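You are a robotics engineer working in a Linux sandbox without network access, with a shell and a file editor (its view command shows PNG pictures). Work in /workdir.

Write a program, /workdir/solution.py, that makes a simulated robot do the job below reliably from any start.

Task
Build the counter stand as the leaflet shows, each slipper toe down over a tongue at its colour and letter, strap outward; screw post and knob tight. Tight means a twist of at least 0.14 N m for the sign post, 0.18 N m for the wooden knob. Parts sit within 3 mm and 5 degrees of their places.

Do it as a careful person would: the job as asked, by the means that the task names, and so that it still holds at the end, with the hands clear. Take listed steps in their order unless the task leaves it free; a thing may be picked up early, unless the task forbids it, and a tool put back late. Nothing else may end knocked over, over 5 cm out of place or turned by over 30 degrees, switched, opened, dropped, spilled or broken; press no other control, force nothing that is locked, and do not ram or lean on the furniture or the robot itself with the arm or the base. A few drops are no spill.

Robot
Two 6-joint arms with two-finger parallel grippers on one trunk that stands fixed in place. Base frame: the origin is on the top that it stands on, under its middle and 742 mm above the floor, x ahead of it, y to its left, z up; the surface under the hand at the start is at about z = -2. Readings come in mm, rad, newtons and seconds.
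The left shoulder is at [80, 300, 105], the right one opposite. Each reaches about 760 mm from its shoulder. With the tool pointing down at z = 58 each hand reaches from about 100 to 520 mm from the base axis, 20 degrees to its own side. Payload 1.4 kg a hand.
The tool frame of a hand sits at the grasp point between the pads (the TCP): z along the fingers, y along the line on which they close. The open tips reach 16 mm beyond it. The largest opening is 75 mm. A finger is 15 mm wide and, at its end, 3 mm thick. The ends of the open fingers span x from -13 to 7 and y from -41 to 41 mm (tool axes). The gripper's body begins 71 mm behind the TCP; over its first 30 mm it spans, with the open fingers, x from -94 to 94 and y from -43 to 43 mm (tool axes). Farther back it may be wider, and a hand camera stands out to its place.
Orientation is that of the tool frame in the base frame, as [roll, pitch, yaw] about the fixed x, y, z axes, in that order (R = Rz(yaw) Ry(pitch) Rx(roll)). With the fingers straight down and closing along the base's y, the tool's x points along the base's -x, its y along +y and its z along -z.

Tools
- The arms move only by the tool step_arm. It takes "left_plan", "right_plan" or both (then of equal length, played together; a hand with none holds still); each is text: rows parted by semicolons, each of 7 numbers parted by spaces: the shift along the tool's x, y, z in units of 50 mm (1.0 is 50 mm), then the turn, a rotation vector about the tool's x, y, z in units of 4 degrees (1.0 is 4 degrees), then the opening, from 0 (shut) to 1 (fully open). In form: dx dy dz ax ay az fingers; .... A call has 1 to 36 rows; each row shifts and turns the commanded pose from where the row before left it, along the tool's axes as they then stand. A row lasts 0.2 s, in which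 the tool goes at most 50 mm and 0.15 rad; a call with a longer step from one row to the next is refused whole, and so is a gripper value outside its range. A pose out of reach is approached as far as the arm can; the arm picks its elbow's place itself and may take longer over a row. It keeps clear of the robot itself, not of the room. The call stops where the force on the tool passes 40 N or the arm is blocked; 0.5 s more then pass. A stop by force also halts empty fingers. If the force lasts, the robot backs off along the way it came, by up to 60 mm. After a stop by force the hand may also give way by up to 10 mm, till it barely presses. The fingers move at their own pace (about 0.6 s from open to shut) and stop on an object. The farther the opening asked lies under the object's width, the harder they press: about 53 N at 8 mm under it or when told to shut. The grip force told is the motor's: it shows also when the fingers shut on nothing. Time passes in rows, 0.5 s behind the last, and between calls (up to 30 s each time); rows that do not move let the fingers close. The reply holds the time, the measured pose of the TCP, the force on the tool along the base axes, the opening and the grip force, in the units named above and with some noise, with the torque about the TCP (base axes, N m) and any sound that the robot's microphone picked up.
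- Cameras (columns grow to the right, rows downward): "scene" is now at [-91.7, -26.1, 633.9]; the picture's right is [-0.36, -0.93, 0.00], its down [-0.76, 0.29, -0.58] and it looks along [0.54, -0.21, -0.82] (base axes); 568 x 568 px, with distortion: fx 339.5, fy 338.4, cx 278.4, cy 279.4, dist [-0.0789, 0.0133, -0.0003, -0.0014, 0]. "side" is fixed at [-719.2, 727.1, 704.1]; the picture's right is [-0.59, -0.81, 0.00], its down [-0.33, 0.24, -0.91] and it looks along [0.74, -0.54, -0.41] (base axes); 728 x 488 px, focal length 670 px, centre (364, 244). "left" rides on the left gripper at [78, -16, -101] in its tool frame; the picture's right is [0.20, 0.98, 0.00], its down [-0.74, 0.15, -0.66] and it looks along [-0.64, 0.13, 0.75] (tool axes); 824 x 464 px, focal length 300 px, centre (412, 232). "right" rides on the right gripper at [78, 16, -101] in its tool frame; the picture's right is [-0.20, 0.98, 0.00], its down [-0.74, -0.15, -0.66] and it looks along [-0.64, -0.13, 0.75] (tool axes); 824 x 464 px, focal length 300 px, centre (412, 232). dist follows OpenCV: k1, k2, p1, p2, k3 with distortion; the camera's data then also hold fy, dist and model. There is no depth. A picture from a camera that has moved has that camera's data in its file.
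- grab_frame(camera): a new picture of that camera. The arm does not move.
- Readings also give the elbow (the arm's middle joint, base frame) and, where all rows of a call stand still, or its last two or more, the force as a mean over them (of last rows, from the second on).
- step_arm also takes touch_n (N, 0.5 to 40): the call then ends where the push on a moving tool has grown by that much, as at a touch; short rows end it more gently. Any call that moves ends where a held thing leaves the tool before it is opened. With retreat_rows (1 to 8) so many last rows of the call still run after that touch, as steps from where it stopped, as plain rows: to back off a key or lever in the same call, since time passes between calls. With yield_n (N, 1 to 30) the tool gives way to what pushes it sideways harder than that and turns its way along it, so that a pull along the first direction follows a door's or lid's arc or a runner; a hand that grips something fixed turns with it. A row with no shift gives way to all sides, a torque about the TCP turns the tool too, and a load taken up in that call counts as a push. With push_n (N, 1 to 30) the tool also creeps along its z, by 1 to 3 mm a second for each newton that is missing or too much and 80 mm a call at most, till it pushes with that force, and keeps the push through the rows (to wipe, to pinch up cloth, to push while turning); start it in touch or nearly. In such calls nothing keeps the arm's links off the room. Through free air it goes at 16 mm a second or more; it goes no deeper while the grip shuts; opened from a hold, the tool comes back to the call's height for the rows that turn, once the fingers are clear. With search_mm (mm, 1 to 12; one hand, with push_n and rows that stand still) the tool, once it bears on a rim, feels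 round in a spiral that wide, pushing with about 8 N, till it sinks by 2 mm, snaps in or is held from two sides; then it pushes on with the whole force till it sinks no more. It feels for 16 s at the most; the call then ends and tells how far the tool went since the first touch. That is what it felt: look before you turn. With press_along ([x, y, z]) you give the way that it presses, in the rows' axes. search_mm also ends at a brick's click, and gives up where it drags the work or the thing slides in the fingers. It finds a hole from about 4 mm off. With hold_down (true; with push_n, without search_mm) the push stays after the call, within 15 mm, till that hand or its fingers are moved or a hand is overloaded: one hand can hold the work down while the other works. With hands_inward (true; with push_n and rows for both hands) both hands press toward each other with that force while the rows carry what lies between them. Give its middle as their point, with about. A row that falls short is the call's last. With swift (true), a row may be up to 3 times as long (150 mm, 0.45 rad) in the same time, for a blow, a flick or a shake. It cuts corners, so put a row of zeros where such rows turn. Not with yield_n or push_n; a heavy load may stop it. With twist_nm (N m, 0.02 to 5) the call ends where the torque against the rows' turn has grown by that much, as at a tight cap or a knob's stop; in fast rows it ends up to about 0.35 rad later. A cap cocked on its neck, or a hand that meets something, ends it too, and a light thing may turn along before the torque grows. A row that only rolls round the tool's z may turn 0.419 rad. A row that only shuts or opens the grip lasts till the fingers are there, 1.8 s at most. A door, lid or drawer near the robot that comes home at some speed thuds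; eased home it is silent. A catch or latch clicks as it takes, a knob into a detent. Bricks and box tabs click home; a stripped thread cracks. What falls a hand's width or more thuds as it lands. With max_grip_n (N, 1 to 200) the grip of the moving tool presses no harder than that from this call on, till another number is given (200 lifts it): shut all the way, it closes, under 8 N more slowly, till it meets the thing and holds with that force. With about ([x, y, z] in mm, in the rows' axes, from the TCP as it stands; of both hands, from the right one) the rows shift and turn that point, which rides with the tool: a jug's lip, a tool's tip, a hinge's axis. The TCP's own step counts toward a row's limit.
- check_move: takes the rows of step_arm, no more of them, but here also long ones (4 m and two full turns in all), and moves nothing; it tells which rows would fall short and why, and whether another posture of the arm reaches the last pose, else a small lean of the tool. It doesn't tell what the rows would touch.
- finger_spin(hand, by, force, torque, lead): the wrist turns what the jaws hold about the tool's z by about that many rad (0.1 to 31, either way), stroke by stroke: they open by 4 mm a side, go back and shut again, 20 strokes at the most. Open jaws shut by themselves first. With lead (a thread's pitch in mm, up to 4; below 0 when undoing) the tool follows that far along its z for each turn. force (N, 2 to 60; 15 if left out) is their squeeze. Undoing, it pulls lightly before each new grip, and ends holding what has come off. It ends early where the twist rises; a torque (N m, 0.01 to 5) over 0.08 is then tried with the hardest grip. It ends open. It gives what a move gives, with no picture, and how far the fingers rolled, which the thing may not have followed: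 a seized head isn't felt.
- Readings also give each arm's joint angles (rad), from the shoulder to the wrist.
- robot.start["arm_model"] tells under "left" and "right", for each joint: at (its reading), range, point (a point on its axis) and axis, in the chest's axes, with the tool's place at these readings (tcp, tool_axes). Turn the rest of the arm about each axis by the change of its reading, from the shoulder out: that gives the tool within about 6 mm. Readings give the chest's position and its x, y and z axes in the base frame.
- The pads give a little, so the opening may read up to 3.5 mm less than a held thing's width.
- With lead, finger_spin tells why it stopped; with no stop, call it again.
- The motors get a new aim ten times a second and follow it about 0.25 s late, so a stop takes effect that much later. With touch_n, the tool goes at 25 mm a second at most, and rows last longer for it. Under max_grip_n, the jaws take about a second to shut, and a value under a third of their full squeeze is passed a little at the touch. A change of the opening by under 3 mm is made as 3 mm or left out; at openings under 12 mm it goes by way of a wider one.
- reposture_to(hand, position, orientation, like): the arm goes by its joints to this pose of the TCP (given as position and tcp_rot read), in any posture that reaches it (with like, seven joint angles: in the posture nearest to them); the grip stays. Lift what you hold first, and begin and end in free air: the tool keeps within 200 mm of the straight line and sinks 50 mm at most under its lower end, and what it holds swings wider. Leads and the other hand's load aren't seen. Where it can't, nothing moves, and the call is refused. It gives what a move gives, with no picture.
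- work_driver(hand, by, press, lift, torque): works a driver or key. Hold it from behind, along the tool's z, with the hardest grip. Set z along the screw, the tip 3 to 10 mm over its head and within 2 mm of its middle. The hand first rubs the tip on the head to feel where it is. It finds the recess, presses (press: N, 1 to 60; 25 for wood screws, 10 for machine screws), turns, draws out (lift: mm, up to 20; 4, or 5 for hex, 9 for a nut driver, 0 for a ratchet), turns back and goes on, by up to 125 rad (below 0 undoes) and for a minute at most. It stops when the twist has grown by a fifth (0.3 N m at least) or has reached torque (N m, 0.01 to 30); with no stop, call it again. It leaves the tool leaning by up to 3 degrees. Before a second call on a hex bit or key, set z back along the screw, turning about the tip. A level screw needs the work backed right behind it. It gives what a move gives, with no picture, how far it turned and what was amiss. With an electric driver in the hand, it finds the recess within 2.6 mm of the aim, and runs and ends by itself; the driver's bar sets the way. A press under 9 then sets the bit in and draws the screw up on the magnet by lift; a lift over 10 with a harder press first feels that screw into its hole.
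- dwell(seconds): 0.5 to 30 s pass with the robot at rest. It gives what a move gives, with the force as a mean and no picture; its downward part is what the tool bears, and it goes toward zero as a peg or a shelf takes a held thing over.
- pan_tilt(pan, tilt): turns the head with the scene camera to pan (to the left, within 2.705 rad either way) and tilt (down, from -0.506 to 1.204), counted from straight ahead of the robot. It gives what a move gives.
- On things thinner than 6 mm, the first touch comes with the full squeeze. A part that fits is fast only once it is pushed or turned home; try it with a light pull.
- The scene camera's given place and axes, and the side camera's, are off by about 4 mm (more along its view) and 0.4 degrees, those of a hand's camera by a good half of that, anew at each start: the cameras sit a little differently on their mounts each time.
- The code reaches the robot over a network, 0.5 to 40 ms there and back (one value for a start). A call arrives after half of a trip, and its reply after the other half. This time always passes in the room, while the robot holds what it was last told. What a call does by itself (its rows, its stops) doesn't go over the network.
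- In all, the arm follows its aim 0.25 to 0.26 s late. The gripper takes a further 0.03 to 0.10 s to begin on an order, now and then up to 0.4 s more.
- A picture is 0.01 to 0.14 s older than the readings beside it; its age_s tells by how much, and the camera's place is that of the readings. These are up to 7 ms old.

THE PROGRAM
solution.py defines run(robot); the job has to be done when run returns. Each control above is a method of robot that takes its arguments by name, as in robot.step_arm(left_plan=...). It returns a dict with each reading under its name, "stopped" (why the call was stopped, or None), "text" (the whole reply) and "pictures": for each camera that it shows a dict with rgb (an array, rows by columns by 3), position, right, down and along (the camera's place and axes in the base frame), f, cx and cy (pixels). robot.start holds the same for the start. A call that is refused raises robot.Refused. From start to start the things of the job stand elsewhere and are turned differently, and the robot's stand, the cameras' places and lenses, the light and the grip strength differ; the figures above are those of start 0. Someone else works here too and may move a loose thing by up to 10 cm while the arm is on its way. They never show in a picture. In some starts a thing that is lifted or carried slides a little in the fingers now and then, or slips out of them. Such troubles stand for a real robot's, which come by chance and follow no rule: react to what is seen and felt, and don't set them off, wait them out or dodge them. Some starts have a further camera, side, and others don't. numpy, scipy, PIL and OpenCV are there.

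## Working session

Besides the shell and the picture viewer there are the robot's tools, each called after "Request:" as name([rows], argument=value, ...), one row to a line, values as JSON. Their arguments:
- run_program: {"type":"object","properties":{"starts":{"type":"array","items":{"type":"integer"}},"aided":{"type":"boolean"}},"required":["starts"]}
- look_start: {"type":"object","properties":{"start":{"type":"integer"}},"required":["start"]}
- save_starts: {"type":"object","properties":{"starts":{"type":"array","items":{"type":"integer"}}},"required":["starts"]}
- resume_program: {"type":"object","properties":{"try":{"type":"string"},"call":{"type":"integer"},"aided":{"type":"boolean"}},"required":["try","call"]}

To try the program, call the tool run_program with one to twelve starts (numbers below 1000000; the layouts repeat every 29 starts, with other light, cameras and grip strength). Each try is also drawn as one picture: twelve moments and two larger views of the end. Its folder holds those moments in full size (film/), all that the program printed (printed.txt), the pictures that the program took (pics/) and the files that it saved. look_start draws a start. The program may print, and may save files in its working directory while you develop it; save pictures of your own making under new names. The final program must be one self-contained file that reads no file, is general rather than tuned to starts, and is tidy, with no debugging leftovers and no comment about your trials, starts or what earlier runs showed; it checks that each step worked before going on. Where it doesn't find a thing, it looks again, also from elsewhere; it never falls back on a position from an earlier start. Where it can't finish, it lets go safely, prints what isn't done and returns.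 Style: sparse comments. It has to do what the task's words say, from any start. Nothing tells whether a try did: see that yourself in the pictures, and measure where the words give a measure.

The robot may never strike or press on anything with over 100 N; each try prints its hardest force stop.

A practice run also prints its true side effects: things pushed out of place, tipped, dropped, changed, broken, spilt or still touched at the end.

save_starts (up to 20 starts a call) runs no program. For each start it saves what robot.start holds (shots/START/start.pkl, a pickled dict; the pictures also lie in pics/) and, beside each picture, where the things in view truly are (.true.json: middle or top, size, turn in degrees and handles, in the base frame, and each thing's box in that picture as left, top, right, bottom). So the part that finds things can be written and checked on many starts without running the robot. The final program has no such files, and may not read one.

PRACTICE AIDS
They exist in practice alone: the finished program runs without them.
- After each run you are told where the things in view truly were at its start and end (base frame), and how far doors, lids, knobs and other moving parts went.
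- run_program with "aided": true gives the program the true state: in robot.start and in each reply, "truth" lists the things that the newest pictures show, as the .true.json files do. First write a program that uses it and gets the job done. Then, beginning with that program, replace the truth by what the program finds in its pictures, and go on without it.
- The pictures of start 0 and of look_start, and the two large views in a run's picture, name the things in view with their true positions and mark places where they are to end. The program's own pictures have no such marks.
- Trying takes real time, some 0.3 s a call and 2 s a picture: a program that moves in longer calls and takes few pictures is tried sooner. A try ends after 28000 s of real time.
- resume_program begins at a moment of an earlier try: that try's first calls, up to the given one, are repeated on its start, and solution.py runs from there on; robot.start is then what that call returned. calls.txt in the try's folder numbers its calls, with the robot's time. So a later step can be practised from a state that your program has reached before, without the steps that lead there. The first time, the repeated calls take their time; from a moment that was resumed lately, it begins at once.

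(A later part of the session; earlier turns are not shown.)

```bash
cd /workdir/dev && cat arm.py
```

```text
# The arms: self-calibration on the base's labels, motion with the joints' friction allowed for, and looking.

class Trouble(Exception):
    pass


def note(*what):  # DEV
    pass  # DEV


def gravity_torque(chain, q):
    Rs, ps = chain.frames(q)
    roots = [chain.foot] + ps[:5]
    masses = [(1, 1.47, [0, 0, -132]), (2, 0.98, [-125, 0, -6]), (3, 0.47, [-20, 0, 55]), (4, 0.4, [35, 0, 0]),
              (5, 0.7, [-86, 0, 41])]
    torque = np.zeros(np.shape(q))
    for k, mass, where in masses:
        p = ps[k] + Rs[k] @ np.array(where, float)
        for j in range(1, k + 1):
            d, a = p - roots[j], Rs[j][..., AXIS[j]]
            torque[..., j] += mass * 9.81e-3 * (d[..., 0] * a[..., 1] - d[..., 1] * a[..., 0])
    return torque


class Calibration:
    """Kalman filter over each arm's joint offsets, passing joint errors, camera mount and sag, and the base's pose."""

    PASSING = np.array([0.8, 1.0, 1.0, 1.2, 1.5, 1.5]) * 1e-3
    ARM = np.r_[0.015, 0.015, 0.02, 0.04, 0.04, 0.04, PASSING, 1.6, 1.6, 3, [0.003] * 3, 1e-6, 4e-4, 8e-4, 1.5e-3, 1e-6, 1e-6]

    def __init__(self):
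        self.x = np.zeros(52)
        self.P = np.diag(np.r_[self.ARM, self.ARM, 1, 1, 1, 1] ** 2)

    def base(self, x=None):
        x = self.x if x is None else x
        return pose(rz(x[51]), x[48:51])

    def set_base(self, T, spread):
        self.x[48:] = [*T[:3, 3], heading(T[:3, 0])]
        self.P[48:], self.P[:, 48:] = 0, 0
        self.P[48:, 48:] = np.diag(np.square(spread))

    def moved(self, arm, amount):
        i, keep = arm.slot + 6 + np.arange(6), np.exp(-amount / 0.5 - 0.03)
        self.x[i] *= keep
        self.P[i] *= keep
        self.P[:, i] *= keep
        self.P[i, i] += (1 - keep ** 2) * self.PASSING ** 2

    def update(self, predict, seen, info, gate=np.inf):
        noise = np.linalg.inv(info + np.diag([1e-4] * 3 + [1.0] * 3))
        x = self.x
        for _ in range(2):
            guess = inv(predict(x))
            J = np.array([untwist(guess @ predict(x + d)) for d in np.eye(52) * 1e-5]).T / 1e-5
            miss = untwist(guess @ seen) + J @ (x - self.x)
            S = np.linalg.inv(J @ self.P @ J.T + noise)
            K = self.P @ J.T @ S
            x = self.x + K @ miss
        self.surprise = miss @ S @ miss
        if self.surprise > gate:
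            return False
        A = np.eye(52) - K @ J
        self.x, self.P = x, A @ self.P @ A.T + K @ noise @ K.T
        return True


class Arm:
    SAG = np.array([0, 0.6, 0.5, 5.7, 3.0, 0]) * 1e-3
    PLAY = np.array([2.5, 0.6, 0.4, 0.4, 0.8, 0.6]) * 1e-3
    LAG = np.array([4.0, 12.0, 11.0, 11.0, 7.0, 7.0]) * 1e-3

    def __init__(self, rig, name):
        self.rig, self.name, self.chain, self.motors = rig, name, Chain(name), Chain(name)
        self.slot = 0 if name == "left" else 24
        self.slack, self.held, self.cast, self.opening = np.zeros(6), None, None, 75.0
        self.read(rig.robot.start)
        self.aim, self.last = self.reading.copy(), self.reading.copy()
        self.blank = View(rig.robot.start["pictures"][name])
        self.told_mount = inv(self.motors.fk(self.reading)) @ self.blank.told
        self.set_limits()

    def read(self, reply):
        T = pose(Rot.from_euler("xyz", reply[self.name + "_tcp_rot"]).as_matrix(), reply[self.name + "_position"])
        s = self.motors.side
        q = (np.delete(reply[self.name + "_joint angles"], 2) - [0, 0, 0, 0, np.pi / 2, 0]) * [s, 1, 1, 1, -s, s]
        F, w = self.motors.fk(q), np.array([0.01, 0.01, 0.01, 1.5, 1.5, 1.5])
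        J, miss = self.motors.jac(q) * w[:, None], np.r_[T[:3, 3] - F[:3, 3], rotvec(T[:3, :3] @ F[:3, :3].T)] * w
        self.reading = q + np.linalg.solve(J.T @ J + np.eye(6), J.T @ miss)
        self.gap, self.squeeze = reply[self.name + "_finger_gap"], reply[self.name + "_finger_force"]
        self.force, self.torque = (np.array(reply[self.name + k]) for k in ("_contact_force", "_torque"))

    def set_limits(self):
        offset = self.rig.cal.x[self.slot:self.slot + 6]
        self.chain.lo = self.motors.lo + np.maximum(offset, -0.02) + 0.02
        self.chain.hi = self.motors.hi + np.minimum(offset, 0.02) - 0.02

    def error(self, q, x=None, load=None):
        x = (self.rig.cal.x if x is None else x)[self.slot:]
        load = gravity_torque(self.motors, q) if load is None else load
        return x[:6] + x[6:12] + (self.SAG + x[18:24]) * load + np.tanh(load / 0.05) * [0, 0, 0, 0, 0.0015, 0]

    def mount(self, x=None):
        return self.told_mount @ twist((self.rig.cal.x if x is None else x)[self.slot + 12:self.slot + 18])

    @property
    def q(self):
        return self.reading + self.slack + self.error(self.reading)

    @property
    def T(self):
        return self.chain.fk(self.q)

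    @property
    def other(self):
        return self.rig.arms[self.name == "left"]

    def body(self):
        hand = hand_balls(self.gap)
        return np.vstack([hand, self.held.balls(self.held.grip)]) if self.held else hand

    def balls(self, q=None):
        P, r = arm_balls(self.chain, self.q if q is None else q, self.body())
        return P.reshape(-1, 3), np.resize(r, P.size // 3)

    def space(self, hand=None, ignore=(), alone=False):
        solids = [s for name, group in self.rig.solids().items() if name not in ignore for s in group]
        return Space(self.chain, self.body() if hand is None else hand, solids, None if alone else self.other.balls(),
                     self.rig.floor)

    def rows(self, aims):
        Ts = self.motors.fk(np.vstack([self.aim, aims]))
        rows = [np.r_[untwist(inv(a) @ b) / [50, 50, 50, 4 * DEG, 4 * DEG, 4 * DEG], self.opening / 75]
                for a, b in zip(Ts, Ts[1:])]
        return {self.name + "_plan": ";".join(" ".join("%.6f" % v for v in row) for row in rows)}

    def allowed(self, aims):
        aims = np.clip(aims, self.motors.lo, self.motors.hi)[::-1][::len(aims) // 36 + 1][::-1]
        text = self.rig.robot.check_move(**self.rows(aims))["text"]
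        note("check", text[:300])
        return "short by" not in text

    def send(self, aims, rest=1, **options):
        """Play motor aims as rows; tells why the arm stopped, if it did."""
        aims = np.clip(np.reshape(aims, (-1, 6)), self.motors.lo, self.motors.hi)
        steps, last = [], self.aim
        for aim in aims:
            far, turn = apart(*self.motors.fk(np.array([last, aim])))
            steps += list(np.linspace(last, aim, int(max(far / 46, turn / 0.14)) + 2)[1:])
            last = aim
        steps += [last] * rest
        for i in range(0, len(steps), 36):
            part = np.array(steps[i:i + 36])
            reply = self.rig.call("step_arm", **self.rows(part), **options)
            stop = reply["stopped"] or ("out of reach" if "out of reach" in reply["text"] else None)
            self.aim = part[-1]
            if "commanded pose is now the measured" in reply["text"]:
                self.aim = self.reading.copy()
            elif stop:
                self.anchor()
            self.track(part[:0] if stop else part)
            if stop:
                note(self.name, stop)
                return stop
        return None

    def anchor(self):
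        """Command the pose where the arm stands, since rows count from the commanded pose."""
        self.aim = np.clip(self.reading, self.motors.lo, self.motors.hi)
        T = self.motors.fk(self.aim)
        try:
            self.rig.call("reposture_to", hand=self.name, position=T[:3, 3].tolist(),
                          orientation=Rot.from_matrix(T[:3, :3]).as_euler("xyz").tolist(),
                          like=list(self.rig.reply[self.name + "_joint angles"]))
        except self.rig.robot.Refused as refusal:
            note("anchor refused", refusal)

    def track(self, aims):
        amount = 0
        for aim in [*aims, None]:
            now = self.reading if aim is None else np.clip(self.last, aim - 1.6 * self.LAG, aim + 1.6 * self.LAG)
            self.slack = np.clip(self.slack - (now - self.last), -self.PLAY, self.PLAY)
            amount += np.linalg.norm(now - self.last)
            self.last = now
        self.rig.cal.moved(self, amount)

    def aims_for(self, qs):
        """Motor aims that lead each joint by its friction, so that the links pass through qs."""
        qs = np.array(qs)
        before = np.vstack([self.q, qs[:-1]])
        lead, slack, aims = np.clip(self.aim - self.reading, -self.LAG, self.LAG), self.slack, []
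        for q, step in zip(qs - self.error(qs), qs - before):
            share = np.clip(np.abs(step) / 0.0015, 0, 1)
            lead = lead + share * (np.sign(step) * self.LAG - lead)
            slack = slack + share * (-np.sign(step) * self.PLAY - slack)
            aims.append(q - slack + lead)
        return np.array(aims)

    def follow(self, way):
        qs, pace = [], 34 if self.held else 44
        for a, b in zip(way, way[1:]):
            Ts = self.chain.fk(np.linspace(a, b, 7))
            length = 6 * max(max(d, t * 320) for d, t in map(apart, Ts, Ts[1:]))
            qs += [a + (b - a) * s for s in eased(max(length, travel(a, b) / 2), pace)]
        aims = self.aims_for(qs)
        if not self.allowed(aims):
            return False
        if self.send(aims):
            raise Trouble("the %s arm was stopped on its way" % self.name)
        return True

    def goto(self, q):
        space = self.space()
        for margin, rounds in ((24, 100), (14, 200), (7, 400)):
            way = space.path(self.q, q, margin, rounds)
            if way and self.follow(way):
                return
        raise Trouble("no clear way for the %s arm" % self.name)

    def through(self, Ts, rest=1, **options):
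        qs, room = self.chain.ik(np.array(Ts))
        if room.min() < -0.03:
            raise Trouble("out of the %s arm's reach" % self.name)
        return self.send(self.aims_for(qs), rest, **options)

    def line(self, T, pace=15.0, **options):
        return self.trace([T], pace, **options)

    def trace(self, Ts, pace, **options):
        Ts = [self.T, *Ts]
        marks = np.cumsum([0] + [max(far, turn * 200, 1e-3) for far, turn in map(apart, Ts, Ts[1:])])
        where = np.interp(eased(marks[-1], pace) * marks[-1], marks, np.arange(len(Ts))) - 1e-9
        return self.through([blend(Ts[int(s)], Ts[int(s) + 1], s % 1) for s in where], **options)

    def settle(self, T, within=0.5, point=(0, 0, 0), tries=4, back=4 * UP):
        """Come to T from the same side each time, allowing for the miss of the time before."""
        goal, start = self.chain.ik(np.array([T, shifted(T, back)]))[0]
        way = np.where(goal > start, 1, -1)
        lead = way * (self.LAG + self.PLAY) - self.error(goal)
        for k in range(tries):
            wound = start + lead - way * (2.8 * self.LAG + 2 * self.PLAY)
            first = start + lead - way * 0.5 * self.LAG
            self.send([wound, wound, *(first + (goal + lead - first) * s for s in (0, 0.4, 0.7, 0.9, 1))])
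            miss = at(self.T, point) - at(T, point)
            note("   settle", way, (goal - self.q) * 1000, (self.aim - self.reading) * 1000, miss)
            if np.linalg.norm(miss) < within:
                return True
            lead = lead + (goal - self.q) * (1 if k == 0 else 0.6)
        return False

    def jaws(self, gap, **options):
        self.opening = float(np.clip(gap, 0, 75))
        return self.send([], 2, **options)

    def look(self):
        pic = self.rig.robot.grab_frame(camera=self.name)["pictures"][self.name]
        view = View(pic, self.cast)
        for hull in hand_hulls(self.chain.side, self.gap):
            view.hide(at(inv(self.mount()), hull))
        view.T, view.arm = self.T @ self.mount(), self
        view.balls = arm_balls(self.other.chain, self.other.q, hand_balls(self.other.gap))
        self.rig.record(view, pic, self)  # DEV
        return view

    def fit_mount(self):
        view = self.look()
        view.hidden[:] = False
        outline = finger_outline(self.chain.side, self.gap)
        fit = Fit(outline, [(view, np.eye(4))], inv(self.mount()), [3, 3, 3, 0.3, 0.3, 0.3], (14, 8, 4, 2, 2))
        note(self.name, "mount", fit.share, fit.x)
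        return fit.share > 0.6 and self.rig.cal.update(lambda x: inv(self.mount(x)), fit.T, fit.info)

    def viewpoints(self, points, near, far, low=40, high=90, toward=None, count=6000):
        """Postures from which all the points show in the hand's picture."""
        rng, middle = self.rig.rng, np.mean(points, 0)
        turn = rng.uniform(-np.pi, np.pi, count) if toward is None else toward[0] + toward[1] * rng.uniform(-1, 1, count)
        R = spin(2, turn) @ spin(1, (90 + rng.uniform(low, high, count)) * DEG) @ spin(2, rng.uniform(-np.pi, np.pi, count))
        C = np.tile(np.eye(4), (count, 1, 1))
        C[:, :3, 3] = middle - R[:, :, 2] * rng.uniform(near, far, (count, 1))
        C[:, :3, :3] = R @ spin(1, rng.uniform(-0.5, 0.5, count)) @ spin(0, rng.uniform(-0.5, -0.1, count))
        q, room = self.chain.ik(C @ inv(self.mount()))
        q, C = q[room > 0.05], C[room > 0.05]
        ok = self.frames(points, C)
        return q[ok], C[ok]

    def frames(self, points, C=None):
        C = self.T @ self.mount() if C is None else C
        self.blank.hidden[:] = False
        for hull in hand_hulls(self.chain.side, self.gap):
            self.blank.hide(at(inv(self.mount()), hull), 8)
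        P = (points - C[..., None, :3, 3]) @ C[..., :3, :3]
        return (self.blank.shows(self.blank.pixels(P), 12) & (P[..., 2] > 50)).all(-1)

    def take_best(self, q, cost, margin=25, avoid=None):
        space, room = self.space(), self.space()
        room.other = avoid or room.other
        order = np.argsort(cost)[:2000]
        for i in range(0, len(order), 40):
            some = q[order[i:i + 40]]
            for goal in some[room.clearance(some) > margin][:1]:
                way = space.path(self.q, goal, min(margin, 22), 80)
                if way and self.follow(way):
                    return True
        return False

    def park(self):
        if travel(self.q, self.parked()) > 30:
            self.goto(self.parked())

    def parked(self):
        return np.array([-self.chain.side * 1.2, -0.5, 1.5, 1.2, 0, 0])


def eased(length, pace):
    """Shares of a way, in steps of at most pace, with a gentle start and end."""
    for n in range(1, 400):
        k = np.arange(n)
        speed = np.minimum(np.minimum((k + 1) / 2, ((n - k) / 4) ** 1.4), 1)
        if speed.sum() * pace >= length:
            break
    return np.cumsum(speed) / speed.sum()


class Rig:
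    def __init__(self, robot):
        self.robot, self.cal, self.rng = robot, Calibration(), np.random.default_rng(1)
        self.arms = [Arm(self, "left"), Arm(self, "right")]
        self.things, self.reply, self.free_slots = {}, robot.start, list(range(6))
        self.fixed = {"mast": [drum(pose(), 62, -20, 130), drum(pose(p=[-45, 0, 0]), 65, 130, 800)]}

    @property
    def floor(self):
        return self.cal.x[50] - BASE_H

    def record(self, *a):  # DEV
        pass  # DEV

    def call(self, name, **arguments):
        self.reply = getattr(self.robot, name)(**arguments)
        for arm in self.arms:
            arm.read(self.reply)
        return self.reply

    def solids(self):
        out = dict(self.fixed, base=[drum(self.cal.base(), BASE_R, -BASE_H, 0)])
        out.update({name: t.solids(t.T) for name, t in self.things.items() if t.T is not None and not t.hand})
        return out

    def visible(self, eye, P, balls, names, colour=None):
        """Which points are neither behind something else nor in front of something of the same colour."""
        D = P - eye
        ok = np.ones(len(P), bool)
        groups = [(t.name, t.colour, t.solids(t.place)) for t in self.things.values() if t.T is not None]
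        for owner, shade, solids in groups + [("base", None, [drum(self.cal.base(), BASE_R, -BASE_H, 0)])]:
            alike = colour is not None and (shade == colour or {shade, colour} == {"wood", "orange"})
            for solid in solids * (owner not in names):
                ok &= ray_entry(solid, eye, D, 1.0 if shade else -1.0) > (9 if alike else 1)
        C, r = balls[0] - eye, balls[1] + 1
        t = np.clip(D @ C.T / (D * D).sum(1)[:, None], 0, 1)
        return ok & ((C * C).sum(1) - 2 * t * (D @ C.T) + t * t * (D * D).sum(1)[:, None] > r * r).all(1)

    def screened(self, outline, T, views, name, colour):
        def seen(eye):
            view = min(views, key=lambda v: np.linalg.norm(v.T[:3, 3] - at(T, eye)))
            groups = outline(eye)
            ok = self.visible(view.T[:3, 3], at(T, np.vstack([g[1] for g in groups])), view.balls, [name], colour)
            parts = np.split(ok, np.cumsum([len(g[1]) for g in groups]))
            return [(g[0], *(a[k] for a in g[1:])) for g, k in zip(groups, parts) if k.any()]
        return seen

    def fit(self, thing, views, guess, spread, reaches=(6, 4, 3, 2), pivot=None):
        outline = self.screened(thing.outline, guess, views, thing.name, thing.colour)
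        return Fit(outline, [(v, v.T) for v in views], guess, spread, reaches, pivot)

    def confirm(self, thing, view):
        fit = self.fit(thing, [view], thing.T, thing.spread, (16, 10, 6, 4, 2))
        note("confirm", thing.name, fit.shown, fit.share, fit.x * [1, 1, 1, 57, 57, 57], fit.doubt)
        if fit.share > 0.5:
            thing.T = fit.T
            return True
        self.find(thing)
        return False

    def in_hand(self, thing, views):
        pivot = inv(thing.grip)
        fit = self.fit(thing, views, thing.place, [3, 1.5, 3, 2, 4, 2], (14, 9, 6, 4, 3, 2), pivot)
        note("in hand", thing.name, fit.shown, fit.share, fit.x * [1, 1, 1, 57, 57, 57], fit.doubt)
        if fit.share < 0.4:
            raise Trouble("the %s is not in the hand as expected" % thing.name)
        thing.grip = inv(thing.hand.T) @ fit.T

    def sight_base(self, arm, view, rough=False):
        """Correct the arm's calibration by the base in this picture."""
        guess = self.cal.base()
        if rough:
            guess = seek_base(view, guess, 70, [0])[1]
            guess = Fit(base_outline([]), [(view, view.T)], guess, [15, 15, 15, 4, 4, 4], (12, 8, 5, 4)).T
        outline = self.screened(base_outline(self.free_slots), guess, [view], "base", None)
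        fit = Fit(outline, [(view, view.T)], guess, [5, 5, 5, 1, 1, 1], (4, 3, 2, 2))
        q, load = arm.reading + arm.slack, gravity_torque(arm.motors, arm.reading)

        def predict(x):
            return inv(arm.chain.fk(q + arm.error(q, x, load)) @ arm.mount(x)) @ self.cal.base(x)

        ok = fit.met > 25 and fit.share > 0.5 and self.cal.update(predict, inv(view.T) @ fit.T, fit.info, 60)
        note("  base", arm.name, ok, round(fit.met), fit.share, fit.x * [1, 1, 1, 57, 57, 57], getattr(self.cal, "surprise", 0))
        view.T = arm.T @ arm.mount()
        return ok

    def calibrate(self, arm, count=6):
        points, used = at(self.cal.base(), ring(70, 0, 6)[0]), []
        for _ in range(count + 4):
            q, C = arm.viewpoints(points, 190, 420, 25, 90, count=20000)
            away = C[:, :3, 3] - self.cal.base()[:3, 3]
            cost = np.linalg.norm(away, axis=1) + 0.5 * np.hypot(away[:, 0], away[:, 1]) + 0.1 * travel(q, arm.q)
            if used:
                cost -= 130 * np.min([np.linalg.norm((q - u) * [1, 1.5, 1.5, 1, 1, 0.7], axis=1) for u in used], 0)
            if arm.take_best(q, cost, 45 if len(used) < 2 else 30) and self.sight_base(arm, arm.look(), True):
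                used.append(arm.q)
            if len(used) == count:
                break
        arm.set_limits()
        if len(used) < 3:
            raise Trouble("the %s hand's camera does not find the base" % arm.name)
```

```bash
cd /workdir/dev && cat parts.py carry.py
```

```text
# The loose parts: looks, bulk, and the ways in which a hand can take them.

def fan(point, closing, first, angles, width, cost=0.0):
    """Grasps at one point, the hand swung round the line on which it closes, with its camera on either side."""
    closing = np.array(closing, float)
    return [(pose(axes(rot(closing * a * DEG) @ first, closing * s), point), width, cost) for a in angles for s in (1, -1)]


class Thing:
    lift = 16.0
    squeeze = 200
    spread = [5, 5, 0.8, 0.1, 0.1, 5]

    def __init__(self, name, colour, pieces, bulk, cloud, grasps):
        self.name, self.colour, self.bulk, self.cloud = name, colour, bulk, cloud
        self.T = self.hand = self.grip = None
        self.shape(pieces)
        if grasps:
            hands = np.array([np.column_stack([at(G, hand_balls(w + 18)[:, :3]), hand_balls(w, 7)[:, 3]]) for G, w, _ in grasps])
            clear = np.min([(solid_distance(s, hands[..., :3]) - hands[..., 3]).min(1) for s in bulk], 0) > 7
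            self.grasps, self.widths, self.costs = (np.array(a)[clear] for a in zip(*grasps))

    def shape(self, pieces):
        self.pieces = pieces
        self.points = np.vstack([P for _, P in pieces])
        self.middle = (self.points.min(0) + self.points.max(0)) / 2
        self.outline = silhouette(pieces, min(2.5, np.ptp(self.points, axis=0).max() / 30))

    def solids(self, T):
        return [(T @ S, half, round_) for S, half, round_ in self.bulk]

    def balls(self, T):
        return np.column_stack([at(T, self.cloud[:, :3]), self.cloud[:, 3]])

    def rising(self):
        return self.T[:3, 2] if self.T[2, 2] > 0.99 else UP

    @property
    def place(self):
        return self.hand.T @ self.grip if self.hand else self.T


class Tongue(Thing):
    lift = 28.0
    spread = [2, 2, 0.8, 0.5, 0.5, 1]

    def __init__(self, name):
        a = np.linspace(0, np.pi, 17)
        face = np.vstack([[[-18, 0], [18, 0]], np.column_stack([18 * np.cos(a), 104 + 18 * np.sin(a)])])
        P = np.array([[x, y, z] for x, z in face for y in (-2, 2)])
        swings, grasps = range(-130, 131, 10), []
        for flat, edge, cost in ((103, 93, 0), (72, 64, 0.4), (28, 24, 1)):
            grasps += fan([0, 0, flat], [0, 1, 0], -UP, swings, 4, cost) + fan([0, 0, edge], [1, 0, 0], -UP, swings, 36, cost)
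        bulk = [box(pose(p=[0, 0, 52]), [18, 2, 52]), drum(pose(rx(90 * DEG), [0, 0, 104]), 18, -2, 2)]
        cloud = np.vstack([balls([x, 0, 7], [x, 0, 110], 11, 8) for x in (-10, 10)])
        super().__init__(name, "wood", [("wood", P)], bulk, cloud, grasps)


class Slipper(Thing):
    """Origin under the middle of the sole, y toward the toe; the figures are those of a right foot."""

    SOLE = [[-10.2, -81.6], [10.9, -81.3], [22.9, -73.2], [28.2, -58.4], [28.7, -32.1], [30.5, -12.2], [32.9, 8.1],
            [33.6, 27.6], [31.8, 51.1], [24.4, 67.6], [12.6, 78.5], [-3.9, 82.4], [-20, 77.6], [-30.1, 64.2],
            [-32.6, 46.7], [-33.1, 23.7], [-31.2, 4.3], [-28.2, -14.7], [-27.2, -36.6], [-27.2, -60.7], [-21.8, -73.6]]
    FLANK = [[4.9, 0.1, 0.2], [1.7, 3.3, 3.6], [0.9, 8.7, 8.1], [1.3, 15.9, 14.4], [2.4, 18.5, 16.6]]
    ARCHES = [[[-28.8, -5.1, 17.1], [-29, 4.6, 23.8], [-26.5, 4.4, 36.7], [-15.9, 6.8, 46.6], [0.2, 7.1, 48.5],
               [15.5, 7.6, 45.8], [26.9, 5.1, 35.5], [30.3, 2.2, 24.8], [30, -6, 16.8]],
              [[-30.7, 14.2, 15], [-30.3, 14.5, 24.1], [-26.6, 13, 34.7], [0, 12, 40], [25.4, 13.1, 34.1],
               [31.1, 14.3, 24.4], [30.8, 14, 15]],
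              [[-31.5, 40, 14.1], [-30.3, 40.2, 21.4], [-25.9, 40.5, 29.4], [-15.1, 40, 33.1], [22.2, 40.2, 28.2],
               [29.8, 40.9, 21.7], [31.1, 40.1, 14.4]],
              [[-27.2, 61.6, 14.9], [-28, 60, 20.2], [-21.4, 59.4, 26.2], [-12.4, 58.8, 28.3], [-2, 57.3, 29.4],
               [7.7, 56.1, 28.9], [18.2, 54.9, 26.4], [26.7, 54.8, 20.5], [25.6, 56.4, 15.5]]]

    def __init__(self, name, colour):
        grasps = []
        for y, cost in ((-58, 0), (-36, 0.1), (-16, 0.3), (28, 0.8)):
            for a in range(0, 360, 10):
                z = rx(a * DEG) @ -UP
                grasps += fan([0.4, y, 10] - 9 * z * abs(z[2]), [1, 0, 0], -UP, [a], np.interp(y, [-58, -16, 28], [53, 57, 64]), cost)
        for a in range(-100, 101, 10):
            grasps += fan([0, -54, 9.2] - 16 * polar((90 + a) * DEG), UP, [0, 1, 0], [a], 18.4, 0.3)
        for a in range(-60, 61, 10):
            grasps += fan([17 * np.sin(a * DEG), 31.5, 33 - 4 * np.sin(a * DEG) ** 2], [0, 1, 0], -UP, [a], 51, 1.5)
        bulk = [box(pose(p=[0, -27, 9]), [28, 27, 9]), drum(pose(p=[0, -54, 0]), 27.5, 0, 18.5),
                drum(pose(p=[-1, 51, 0]), 30, 0, 17), box(pose(p=[0, 26, 12]), [32, 28, 12]),
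                box(pose(rx(-21 * DEG), [0, 29, 28]), [25, 27, 11])]
        cloud = np.vstack([balls([x, -63, 9], [x, 62, 9], 17, 7) for x in (-13, 13)] + [[[0, 18, 22, 32], [0, 40, 14, 26]]])
        super().__init__(name, colour, self.model(colour, "R"), bulk, cloud, grasps)
        self.foot = None

    @classmethod
    def model(cls, colour, foot):
        edge = smooth(cls.SOLE, True)
        t = np.roll(edge, -1, 0) - np.roll(edge, 1, 0)
        inward = t[:, ::-1] * [-1, 1] / np.linalg.norm(t, axis=1, keepdims=True)
        sole = np.vstack([np.column_stack([edge + inward * d, np.interp(edge[:, 1], [-80, 80], z)]) for d, *z in cls.FLANK])
        y = np.tile(edge[:, 1], len(cls.FLANK))
        strap = np.vstack([smooth(a, False) for a in cls.ARCHES])
        return [(colour, (P - [0.2, 0, 0]) * [1 if foot == "R" else -1, 1, 1]) for P in (sole[y < -4], sole[y > -16], strap)]


def round_grasps(heights, swings, width, turns=24):
    return [g for z, cost in heights for a in np.arange(turns) * 2 * np.pi / turns
            for g in fan([0, 0, z], polar(a), -UP, swings, width, cost)]


class Post(Thing):
    lift = 26.0

    def __init__(self):
        pieces = [("wood", lathe([(12.5, 14), (12.5, 190)])), (None, lathe([(12.4, 0), (12.4, 13)], 12))]
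        bulk = [drum(pose(), 12.5, 0, 190), drum(pose(), 4, 190, 251)]
        cloud = np.vstack([balls([0, 0, 8], [0, 0, 184], 15, 12), balls([0, 0, 203], [0, 0, 247], 7, 5)])
        super().__init__("post", "wood", pieces, bulk, cloud, round_grasps([(174, 0), (100, 1)], (45, 60, 75, 90), 25))


class Sign(Thing):
    def __init__(self):
        grasps = []
        for x in (-40, 0, 40):
            grasps += fan([x, 0, 34], [0, 1, 0], -UP, range(-180, 180, 10), 20, abs(x) / 200)
            grasps += fan([x, 0, 25], UP, [0, 1, 0], range(0, 360, 15), 50, 1)
        cloud = np.vstack([balls([-49, 0, z], [49, 0, z], 17, 6) for z in (12, 38)])
        super().__init__("sign", "pink", [("pink", corners([-60, -10, 0], [60, 10, 50]))],
                         [box(pose(p=[0, 0, 25]), [60, 10, 25])], cloud, grasps)


class Knob(Thing):
    def __init__(self):
        head = lathe([(11, 14), (16, 18), (16, 25), (15, 27), (12.5, 28)])
        super().__init__("knob", "wood", [("wood", head), ("wood", lathe([(11, 0), (11, 15)]))], [drum(pose(), 16, 0, 28)],
                         np.array([[0, 0, 16, 20.0]]), round_grasps([(22, 0)], (0.1, 15, 30, 38, 45, 52, 60, 75, 90), 32))


def rack():
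    return Thing("rack", "wood", [("wood", corners([-30, -120, 0], [30, 120, 22]))], [box(pose(p=[0, 0, 11]), [30, 120, 11])],
                 None, None)
# Taking a part, passing it from hand to hand where the grip does not suit its place, and watching it.

class Goal:
    """A pose for a part, reached straight down from rise above it."""

    def __init__(self, T, rise, cost=0.0):
        self.T, self.rise, self.cost = T, rise, cost


def opening(width):
    return min(width + (12 if width < 10 else 16), 75)


def backed(W, way, far):
    """Tool poses drawn back along the fingers (way 0), straight up (1), or between the two."""
    d = way * UP - (1 - way) * W[..., :3, 2]
    out = W.copy()
    out[..., :3, 3] += far * d / (np.linalg.norm(d, axis=-1, keepdims=True) + 1e-9)
    return out


def price(arm, thing, W, widths, rise):
    """Cost of each tool pose for taking or leaving the thing there, and the best way to back off."""
    best, ways = np.full(len(W), np.inf), np.zeros(len(W))
    for way in (0, 0.5, 1):
        q, room = arm.chain.ik(np.stack([W, backed(W, 1, rise / 2), backed(W, 1, rise), backed(W, way, 36)], 1))
        room, clear = room.min(1), np.zeros(len(W))
        todo = (room > 0.01) & np.isinf(best) & (way == 0 or thing.name != "post")
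        for width in np.unique(widths[todo]):
            i = np.flatnonzero(todo & (widths == width))
            space = arm.space(hand_balls(min(width + 10, 75), 7), [thing.name], True)
            gaps = space.gaps(q[i].reshape(-1, 6), 25).reshape(len(i), 4, 2, -1)
            gaps[:, :, 1, -2 * len(FINGER_BALLS):] = 8 + 8 * (gaps[:, :, 1, -2 * len(FINGER_BALLS):] - 8)
            clear[i] = gaps.min((1, 2, 3))
        ok = todo & (clear > 8)
        best[ok], ways[ok] = 0.12 / (room[ok] + 0.03) + 5 / (clear[ok] - 5.5) + 0.3 * way, way
    return best, ways


class Carrier:
    HANDOVER = 3.0

    def __init__(self, rig):
        self.rig = rig

    def place_costs(self, arm, thing, G, widths, goals):
        W = np.concatenate([goal.T @ G for goal in goals])
        rise = np.repeat([goal.rise for goal in goals], len(G))[:, None]
        cost, ways = price(arm, thing, W, np.tile(widths, len(goals)), rise)
        return cost.reshape(len(goals), -1) + [[goal.cost] for goal in goals], ways.reshape(len(goals), -1)

    def sharing(self, thing, G, width):
        """Cost of each of the thing's grasps for a second hand, while one holds it by G."""
        if not hasattr(thing, "hands"):
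            hands = [np.vstack([hand_balls(opening(w)), PALM_BALLS - [0, 0, 40, 0]]) for w in thing.widths]
            thing.hands = np.array([at(g, h[:, :3]) for g, h in zip(thing.grasps, hands)]), hands[0][:, 3]
        first = hand_balls(opening(width))
        facing = thing.grasps[:, :3, 2] @ G[:3, 2]
        cost, i = np.full(len(facing), np.inf), np.flatnonzero(facing < 0.5)
        clear = ball_gaps(thing.hands[0][i], thing.hands[1], at(G, first[:, :3]), first[:, 3]).min((1, 2), initial=40)
        cost[i] = np.where(clear > 9, 8 / np.maximum(clear - 5, 1) + np.maximum(facing[i], 0) * 3, np.inf)
        return cost + self.HANDOVER

    def values(self, thing, goals, depth):
        """For each arm and grasp, the cost of getting the thing to a goal with at most depth handovers."""
        values = [self.place_costs(arm, thing, thing.grasps, thing.widths, goals)[0].min(0) + thing.costs for arm in self.rig.arms]
        if depth and not hasattr(type(thing), "pairs"):
            type(thing).pairs = np.array([self.sharing(thing, G, w) for G, w in zip(thing.grasps, thing.widths)])
        for _ in range(depth):
            values = [np.minimum(values[k], (thing.pairs + values[1 - k]).min(1) + thing.costs) for k in (0, 1)]
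        return values

    def bring(self, thing, goals):
        """Get the thing into a hand that can set it at one of the goals; gives that goal and the way to back off."""
        for _ in range(7):
            if not thing.hand:
                self.take(thing, goals)
                continue
            cost, ways = self.place_costs(thing.hand, thing, inv(thing.grip)[None], np.array([thing.width]), goals)
            k = int(cost.argmin())
            note("bring", thing.name, thing.hand.name, cost.min())
            if cost.min() < 6 or not self.hand_over(thing, goals, cost.min()):
                if np.isinf(cost.min()):
                    break
                return goals[k], ways[k, 0]
        raise Trouble("no way to bring the %s to its place" % thing.name)

    def take(self, thing, goals):
        rig = self.rig
        picks = [price(arm, thing, thing.T @ thing.grasps, thing.widths, thing.lift) for arm in rig.arms]
        for depth in (0, 2):
            total = np.array([cost for cost, _ in picks]) + self.values(thing, goals, depth)
            if total.min() < 7:
                break
        k, g = np.unravel_index(total.argmin(), total.shape)
        if np.isinf(total[k, g]):
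            raise Trouble("neither hand can take the %s" % thing.name)
        arm, G, width, way = rig.arms[k], thing.grasps[g], thing.widths[g], picks[k][1][g]
        note("TAKE", thing.name, arm.name, "grasp", g, G[:3, 3], G[:3, 2], width, "cost", picks[k][0][g], total[k, g], way)
        arm.opening = opening(width)
        arm.gap = max(arm.gap, arm.opening)
        self.approach(arm, thing.T @ G, way)
        planned = thing.T
        if not rig.confirm(thing, arm.look()):
            return
        W = thing.T @ G
        if apart(W, planned @ G)[0] > 12 or np.isinf(price(arm, thing, W[None], np.array([width]), thing.lift)[0][0]):
            return
        if self.close_on(arm, W, way, width, thing):
            self.attach(thing, arm, width, thing.T)
            if arm.line(shifted(arm.T, thing.lift * thing.rising()), 9):
                raise Trouble("the %s did not come free" % thing.name)

    def approach(self, arm, W, way):
        poses = np.array([backed(W, way, far) for far in (60, 48, 36)])
        q, room = arm.chain.ik(poses)
        if ball_gaps(*arm.balls(np.vstack([q, arm.chain.ik(W)[0]])), *arm.other.balls()).min() < 50 and not arm.other.held:
            arm.other.park()
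        self.travel(arm, q[np.argmax(np.where(room > 0, arm.space().clearance(q, 14), -99))])

    def travel(self, arm, q):
        if not arm.other.held and not arm.space().path(arm.q, q, 20, 25):
            arm.other.park()
        arm.goto(q)

    def close_on(self, arm, W, way, width, thing):
        start = arm.T
        stop = arm.trace([backed(W, way, 30), backed(W, way, 1.5)], 10)
        miss = at(inv(W), arm.T[:3, 3])
        if not stop and (abs(miss[1]) > 1 or np.linalg.norm(miss) > 2):
            stop = arm.line(W, 2)
        if not stop:
            arm.jaws(0, max_grip_n=thing.squeeze)
        note("closed", arm.gap, width, arm.squeeze, miss, untwist(inv(W) @ arm.T) * [1, 1, 1, 57, 57, 57])
        if not stop and max(width - 6, 0.35 * width) < arm.gap < width + 5:
            return True
        arm.jaws(opening(width))
        arm.line(start)
        return False

    def attach(self, thing, arm, width, T):
        thing.hand, thing.width, thing.grip, arm.held = arm, width, inv(arm.T) @ T, thing

    def release(self, thing, way, gap=None):
        arm = thing.hand
        thing.T, thing.hand, arm.held = thing.place, None, None
        arm.jaws(gap or min(thing.width + 10, 75))
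        self.withdraw(arm, way)

    def withdraw(self, arm, way):
        poses = np.array([backed(arm.T, way, far) for far in (36, 48, 60, 25, 12)])
        q, room = arm.chain.ik(poses)
        arm.line(poses[np.argmax(np.where(room > -0.01, arm.space().clearance(q, 12), room - 99))], 12)

    def meetings(self, thing, G):
        """Postures in which the hand that has the thing offers it so that the other can take it by G, best first."""
        giver, taker, rng, n = thing.hand, thing.hand.other, self.rig.rng, 12000
        T = np.tile(np.eye(4), (n, 1, 1))
        T[:, :3, :3] = Rot.random(n, rng).as_matrix()
        T[:, :3, 3] = rng.uniform([170, -130, 110], [480, 130, 380], (n, 3)) - T[:, :3, :3] @ thing.middle
        back = pose(p=[0, 0, -55])
        (qa, ra), (qb, rb) = (arm.chain.ik(np.stack([T @ g, T @ g @ back], 1)) for arm, g in ((giver, inv(thing.grip)), (taker, G)))
        room = np.minimum(ra.min(1), rb.min(1))
        cost = 0.25 / np.maximum(room, 0.01) + travel(qa[:, 0], giver.q) / 900 + T[:, 2, 3] / 300
        found = []
        spaces = [giver.space(alone=True), taker.space(hand_balls(75), alone=True)]
        for i in [i for i in np.argsort(cost)[:120] if room[i] > 0.08]:
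            if min(space.clearance(q[i], 31).min() for space, q in zip(spaces, (qa, qb))) > 30:
                both = [arm_balls(arm.chain, q[i, 0], PALM_BALLS[:2]) for arm, q in ((giver, qa), (taker, qb))]
                if ball_gaps(*both[0], *both[1]).min() > 25:
                    found.append((cost[i], qa[i, 0]))
                    break
        return found

    def hand_over(self, thing, goals, limit):
        rig, giver, taker = self.rig, thing.hand, thing.hand.other
        total = self.sharing(thing, inv(thing.grip), thing.width) + self.values(thing, goals, 1)[rig.arms.index(taker)]
        best = (limit + 1, None, None)
        for g in np.argsort(total)[:40]:
            if total[g] + 1.5 < best[0]:
                best = min([best] + [(total[g] + cost, g, q) for cost, q in self.meetings(thing, thing.grasps[g])], key=lambda b: b[0])
        _, g, q = best
        if g is None:
            return False
        G, width = thing.grasps[g], thing.widths[g]
        note("PASS", thing.name, "to", taker.name, g, G[:3, 3], G[:3, 2], width, total[g], best[0])
        if ball_gaps(*giver.balls(q), *taker.balls()).min() < 40:
            taker.park()
        self.travel(giver, q)
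        taker.opening = opening(width + 4)
        taker.gap = max(taker.gap, taker.opening)
        taker.goto(taker.chain.ik(backed(thing.place @ G, 0, 55))[0])
        views = [giver.look(), taker.look()]
        rig.in_hand(thing, views)
        T = rig.fit(thing, views[1:], thing.place, [1, 1, 1, 0.1, 0.1, 0.1]).T
        if np.isinf(self.sharing(thing, inv(thing.grip), thing.width - 8)[g]) or taker.chain.ik(T @ G)[1] < 0:
            return True
        if self.close_on(taker, T @ G, 0, width, thing):
            giver.held = None
            giver.jaws(opening(thing.width))
            self.attach(thing, taker, width, T)
            giver.line(backed(giver.T, 0, 55), 14)
            rig.in_hand(thing, [taker.look(), giver.look()])
        return True

    def watch(self, arm, points, names, postures, facing=None):
        """Bring the idle hand's camera to where it sees the points from another side than the working hand's does."""
        rig, watcher, middle = self.rig, arm.other, np.mean(points, 0)
        own, avoid = unit(middle - (arm.T @ arm.mount())[:3, 3]), arm.balls(np.array(postures))
        q, C = watcher.viewpoints(points, 150, 420, 5, 65, count=12000)
        q, eyes = np.vstack([watcher.q, q[:600]]), np.vstack([(watcher.T @ watcher.mount())[:3, 3], C[:600, :3, 3]])
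        far = np.linalg.norm(middle - eyes, axis=1)
        rays = (middle - eyes) / far[:, None]
        cost = far / 150 + 2.5 * (rays @ own) ** 2 + travel(q, watcher.q) / 1500
        if facing is not None:
            cost += 3 * np.maximum(0.4 - np.abs(rays @ facing), 0)
        cost[0] += -0.8 if watcher.frames(points) else 99
        body = arm_balls(arm.chain, arm.q, hand_balls(arm.gap))
        order = np.argsort(cost)[:150]
        q, cost = q[order], cost[order] + [5 * (1 - rig.visible(eye, points, body, names).mean()) for eye in eyes[order]]
        if order[cost.argmin()] == 0 and ball_gaps(*watcher.balls(), *avoid).min() > 25:
            return True
        return watcher.take_best(q[order != 0], cost[order != 0], 30, avoid)
```

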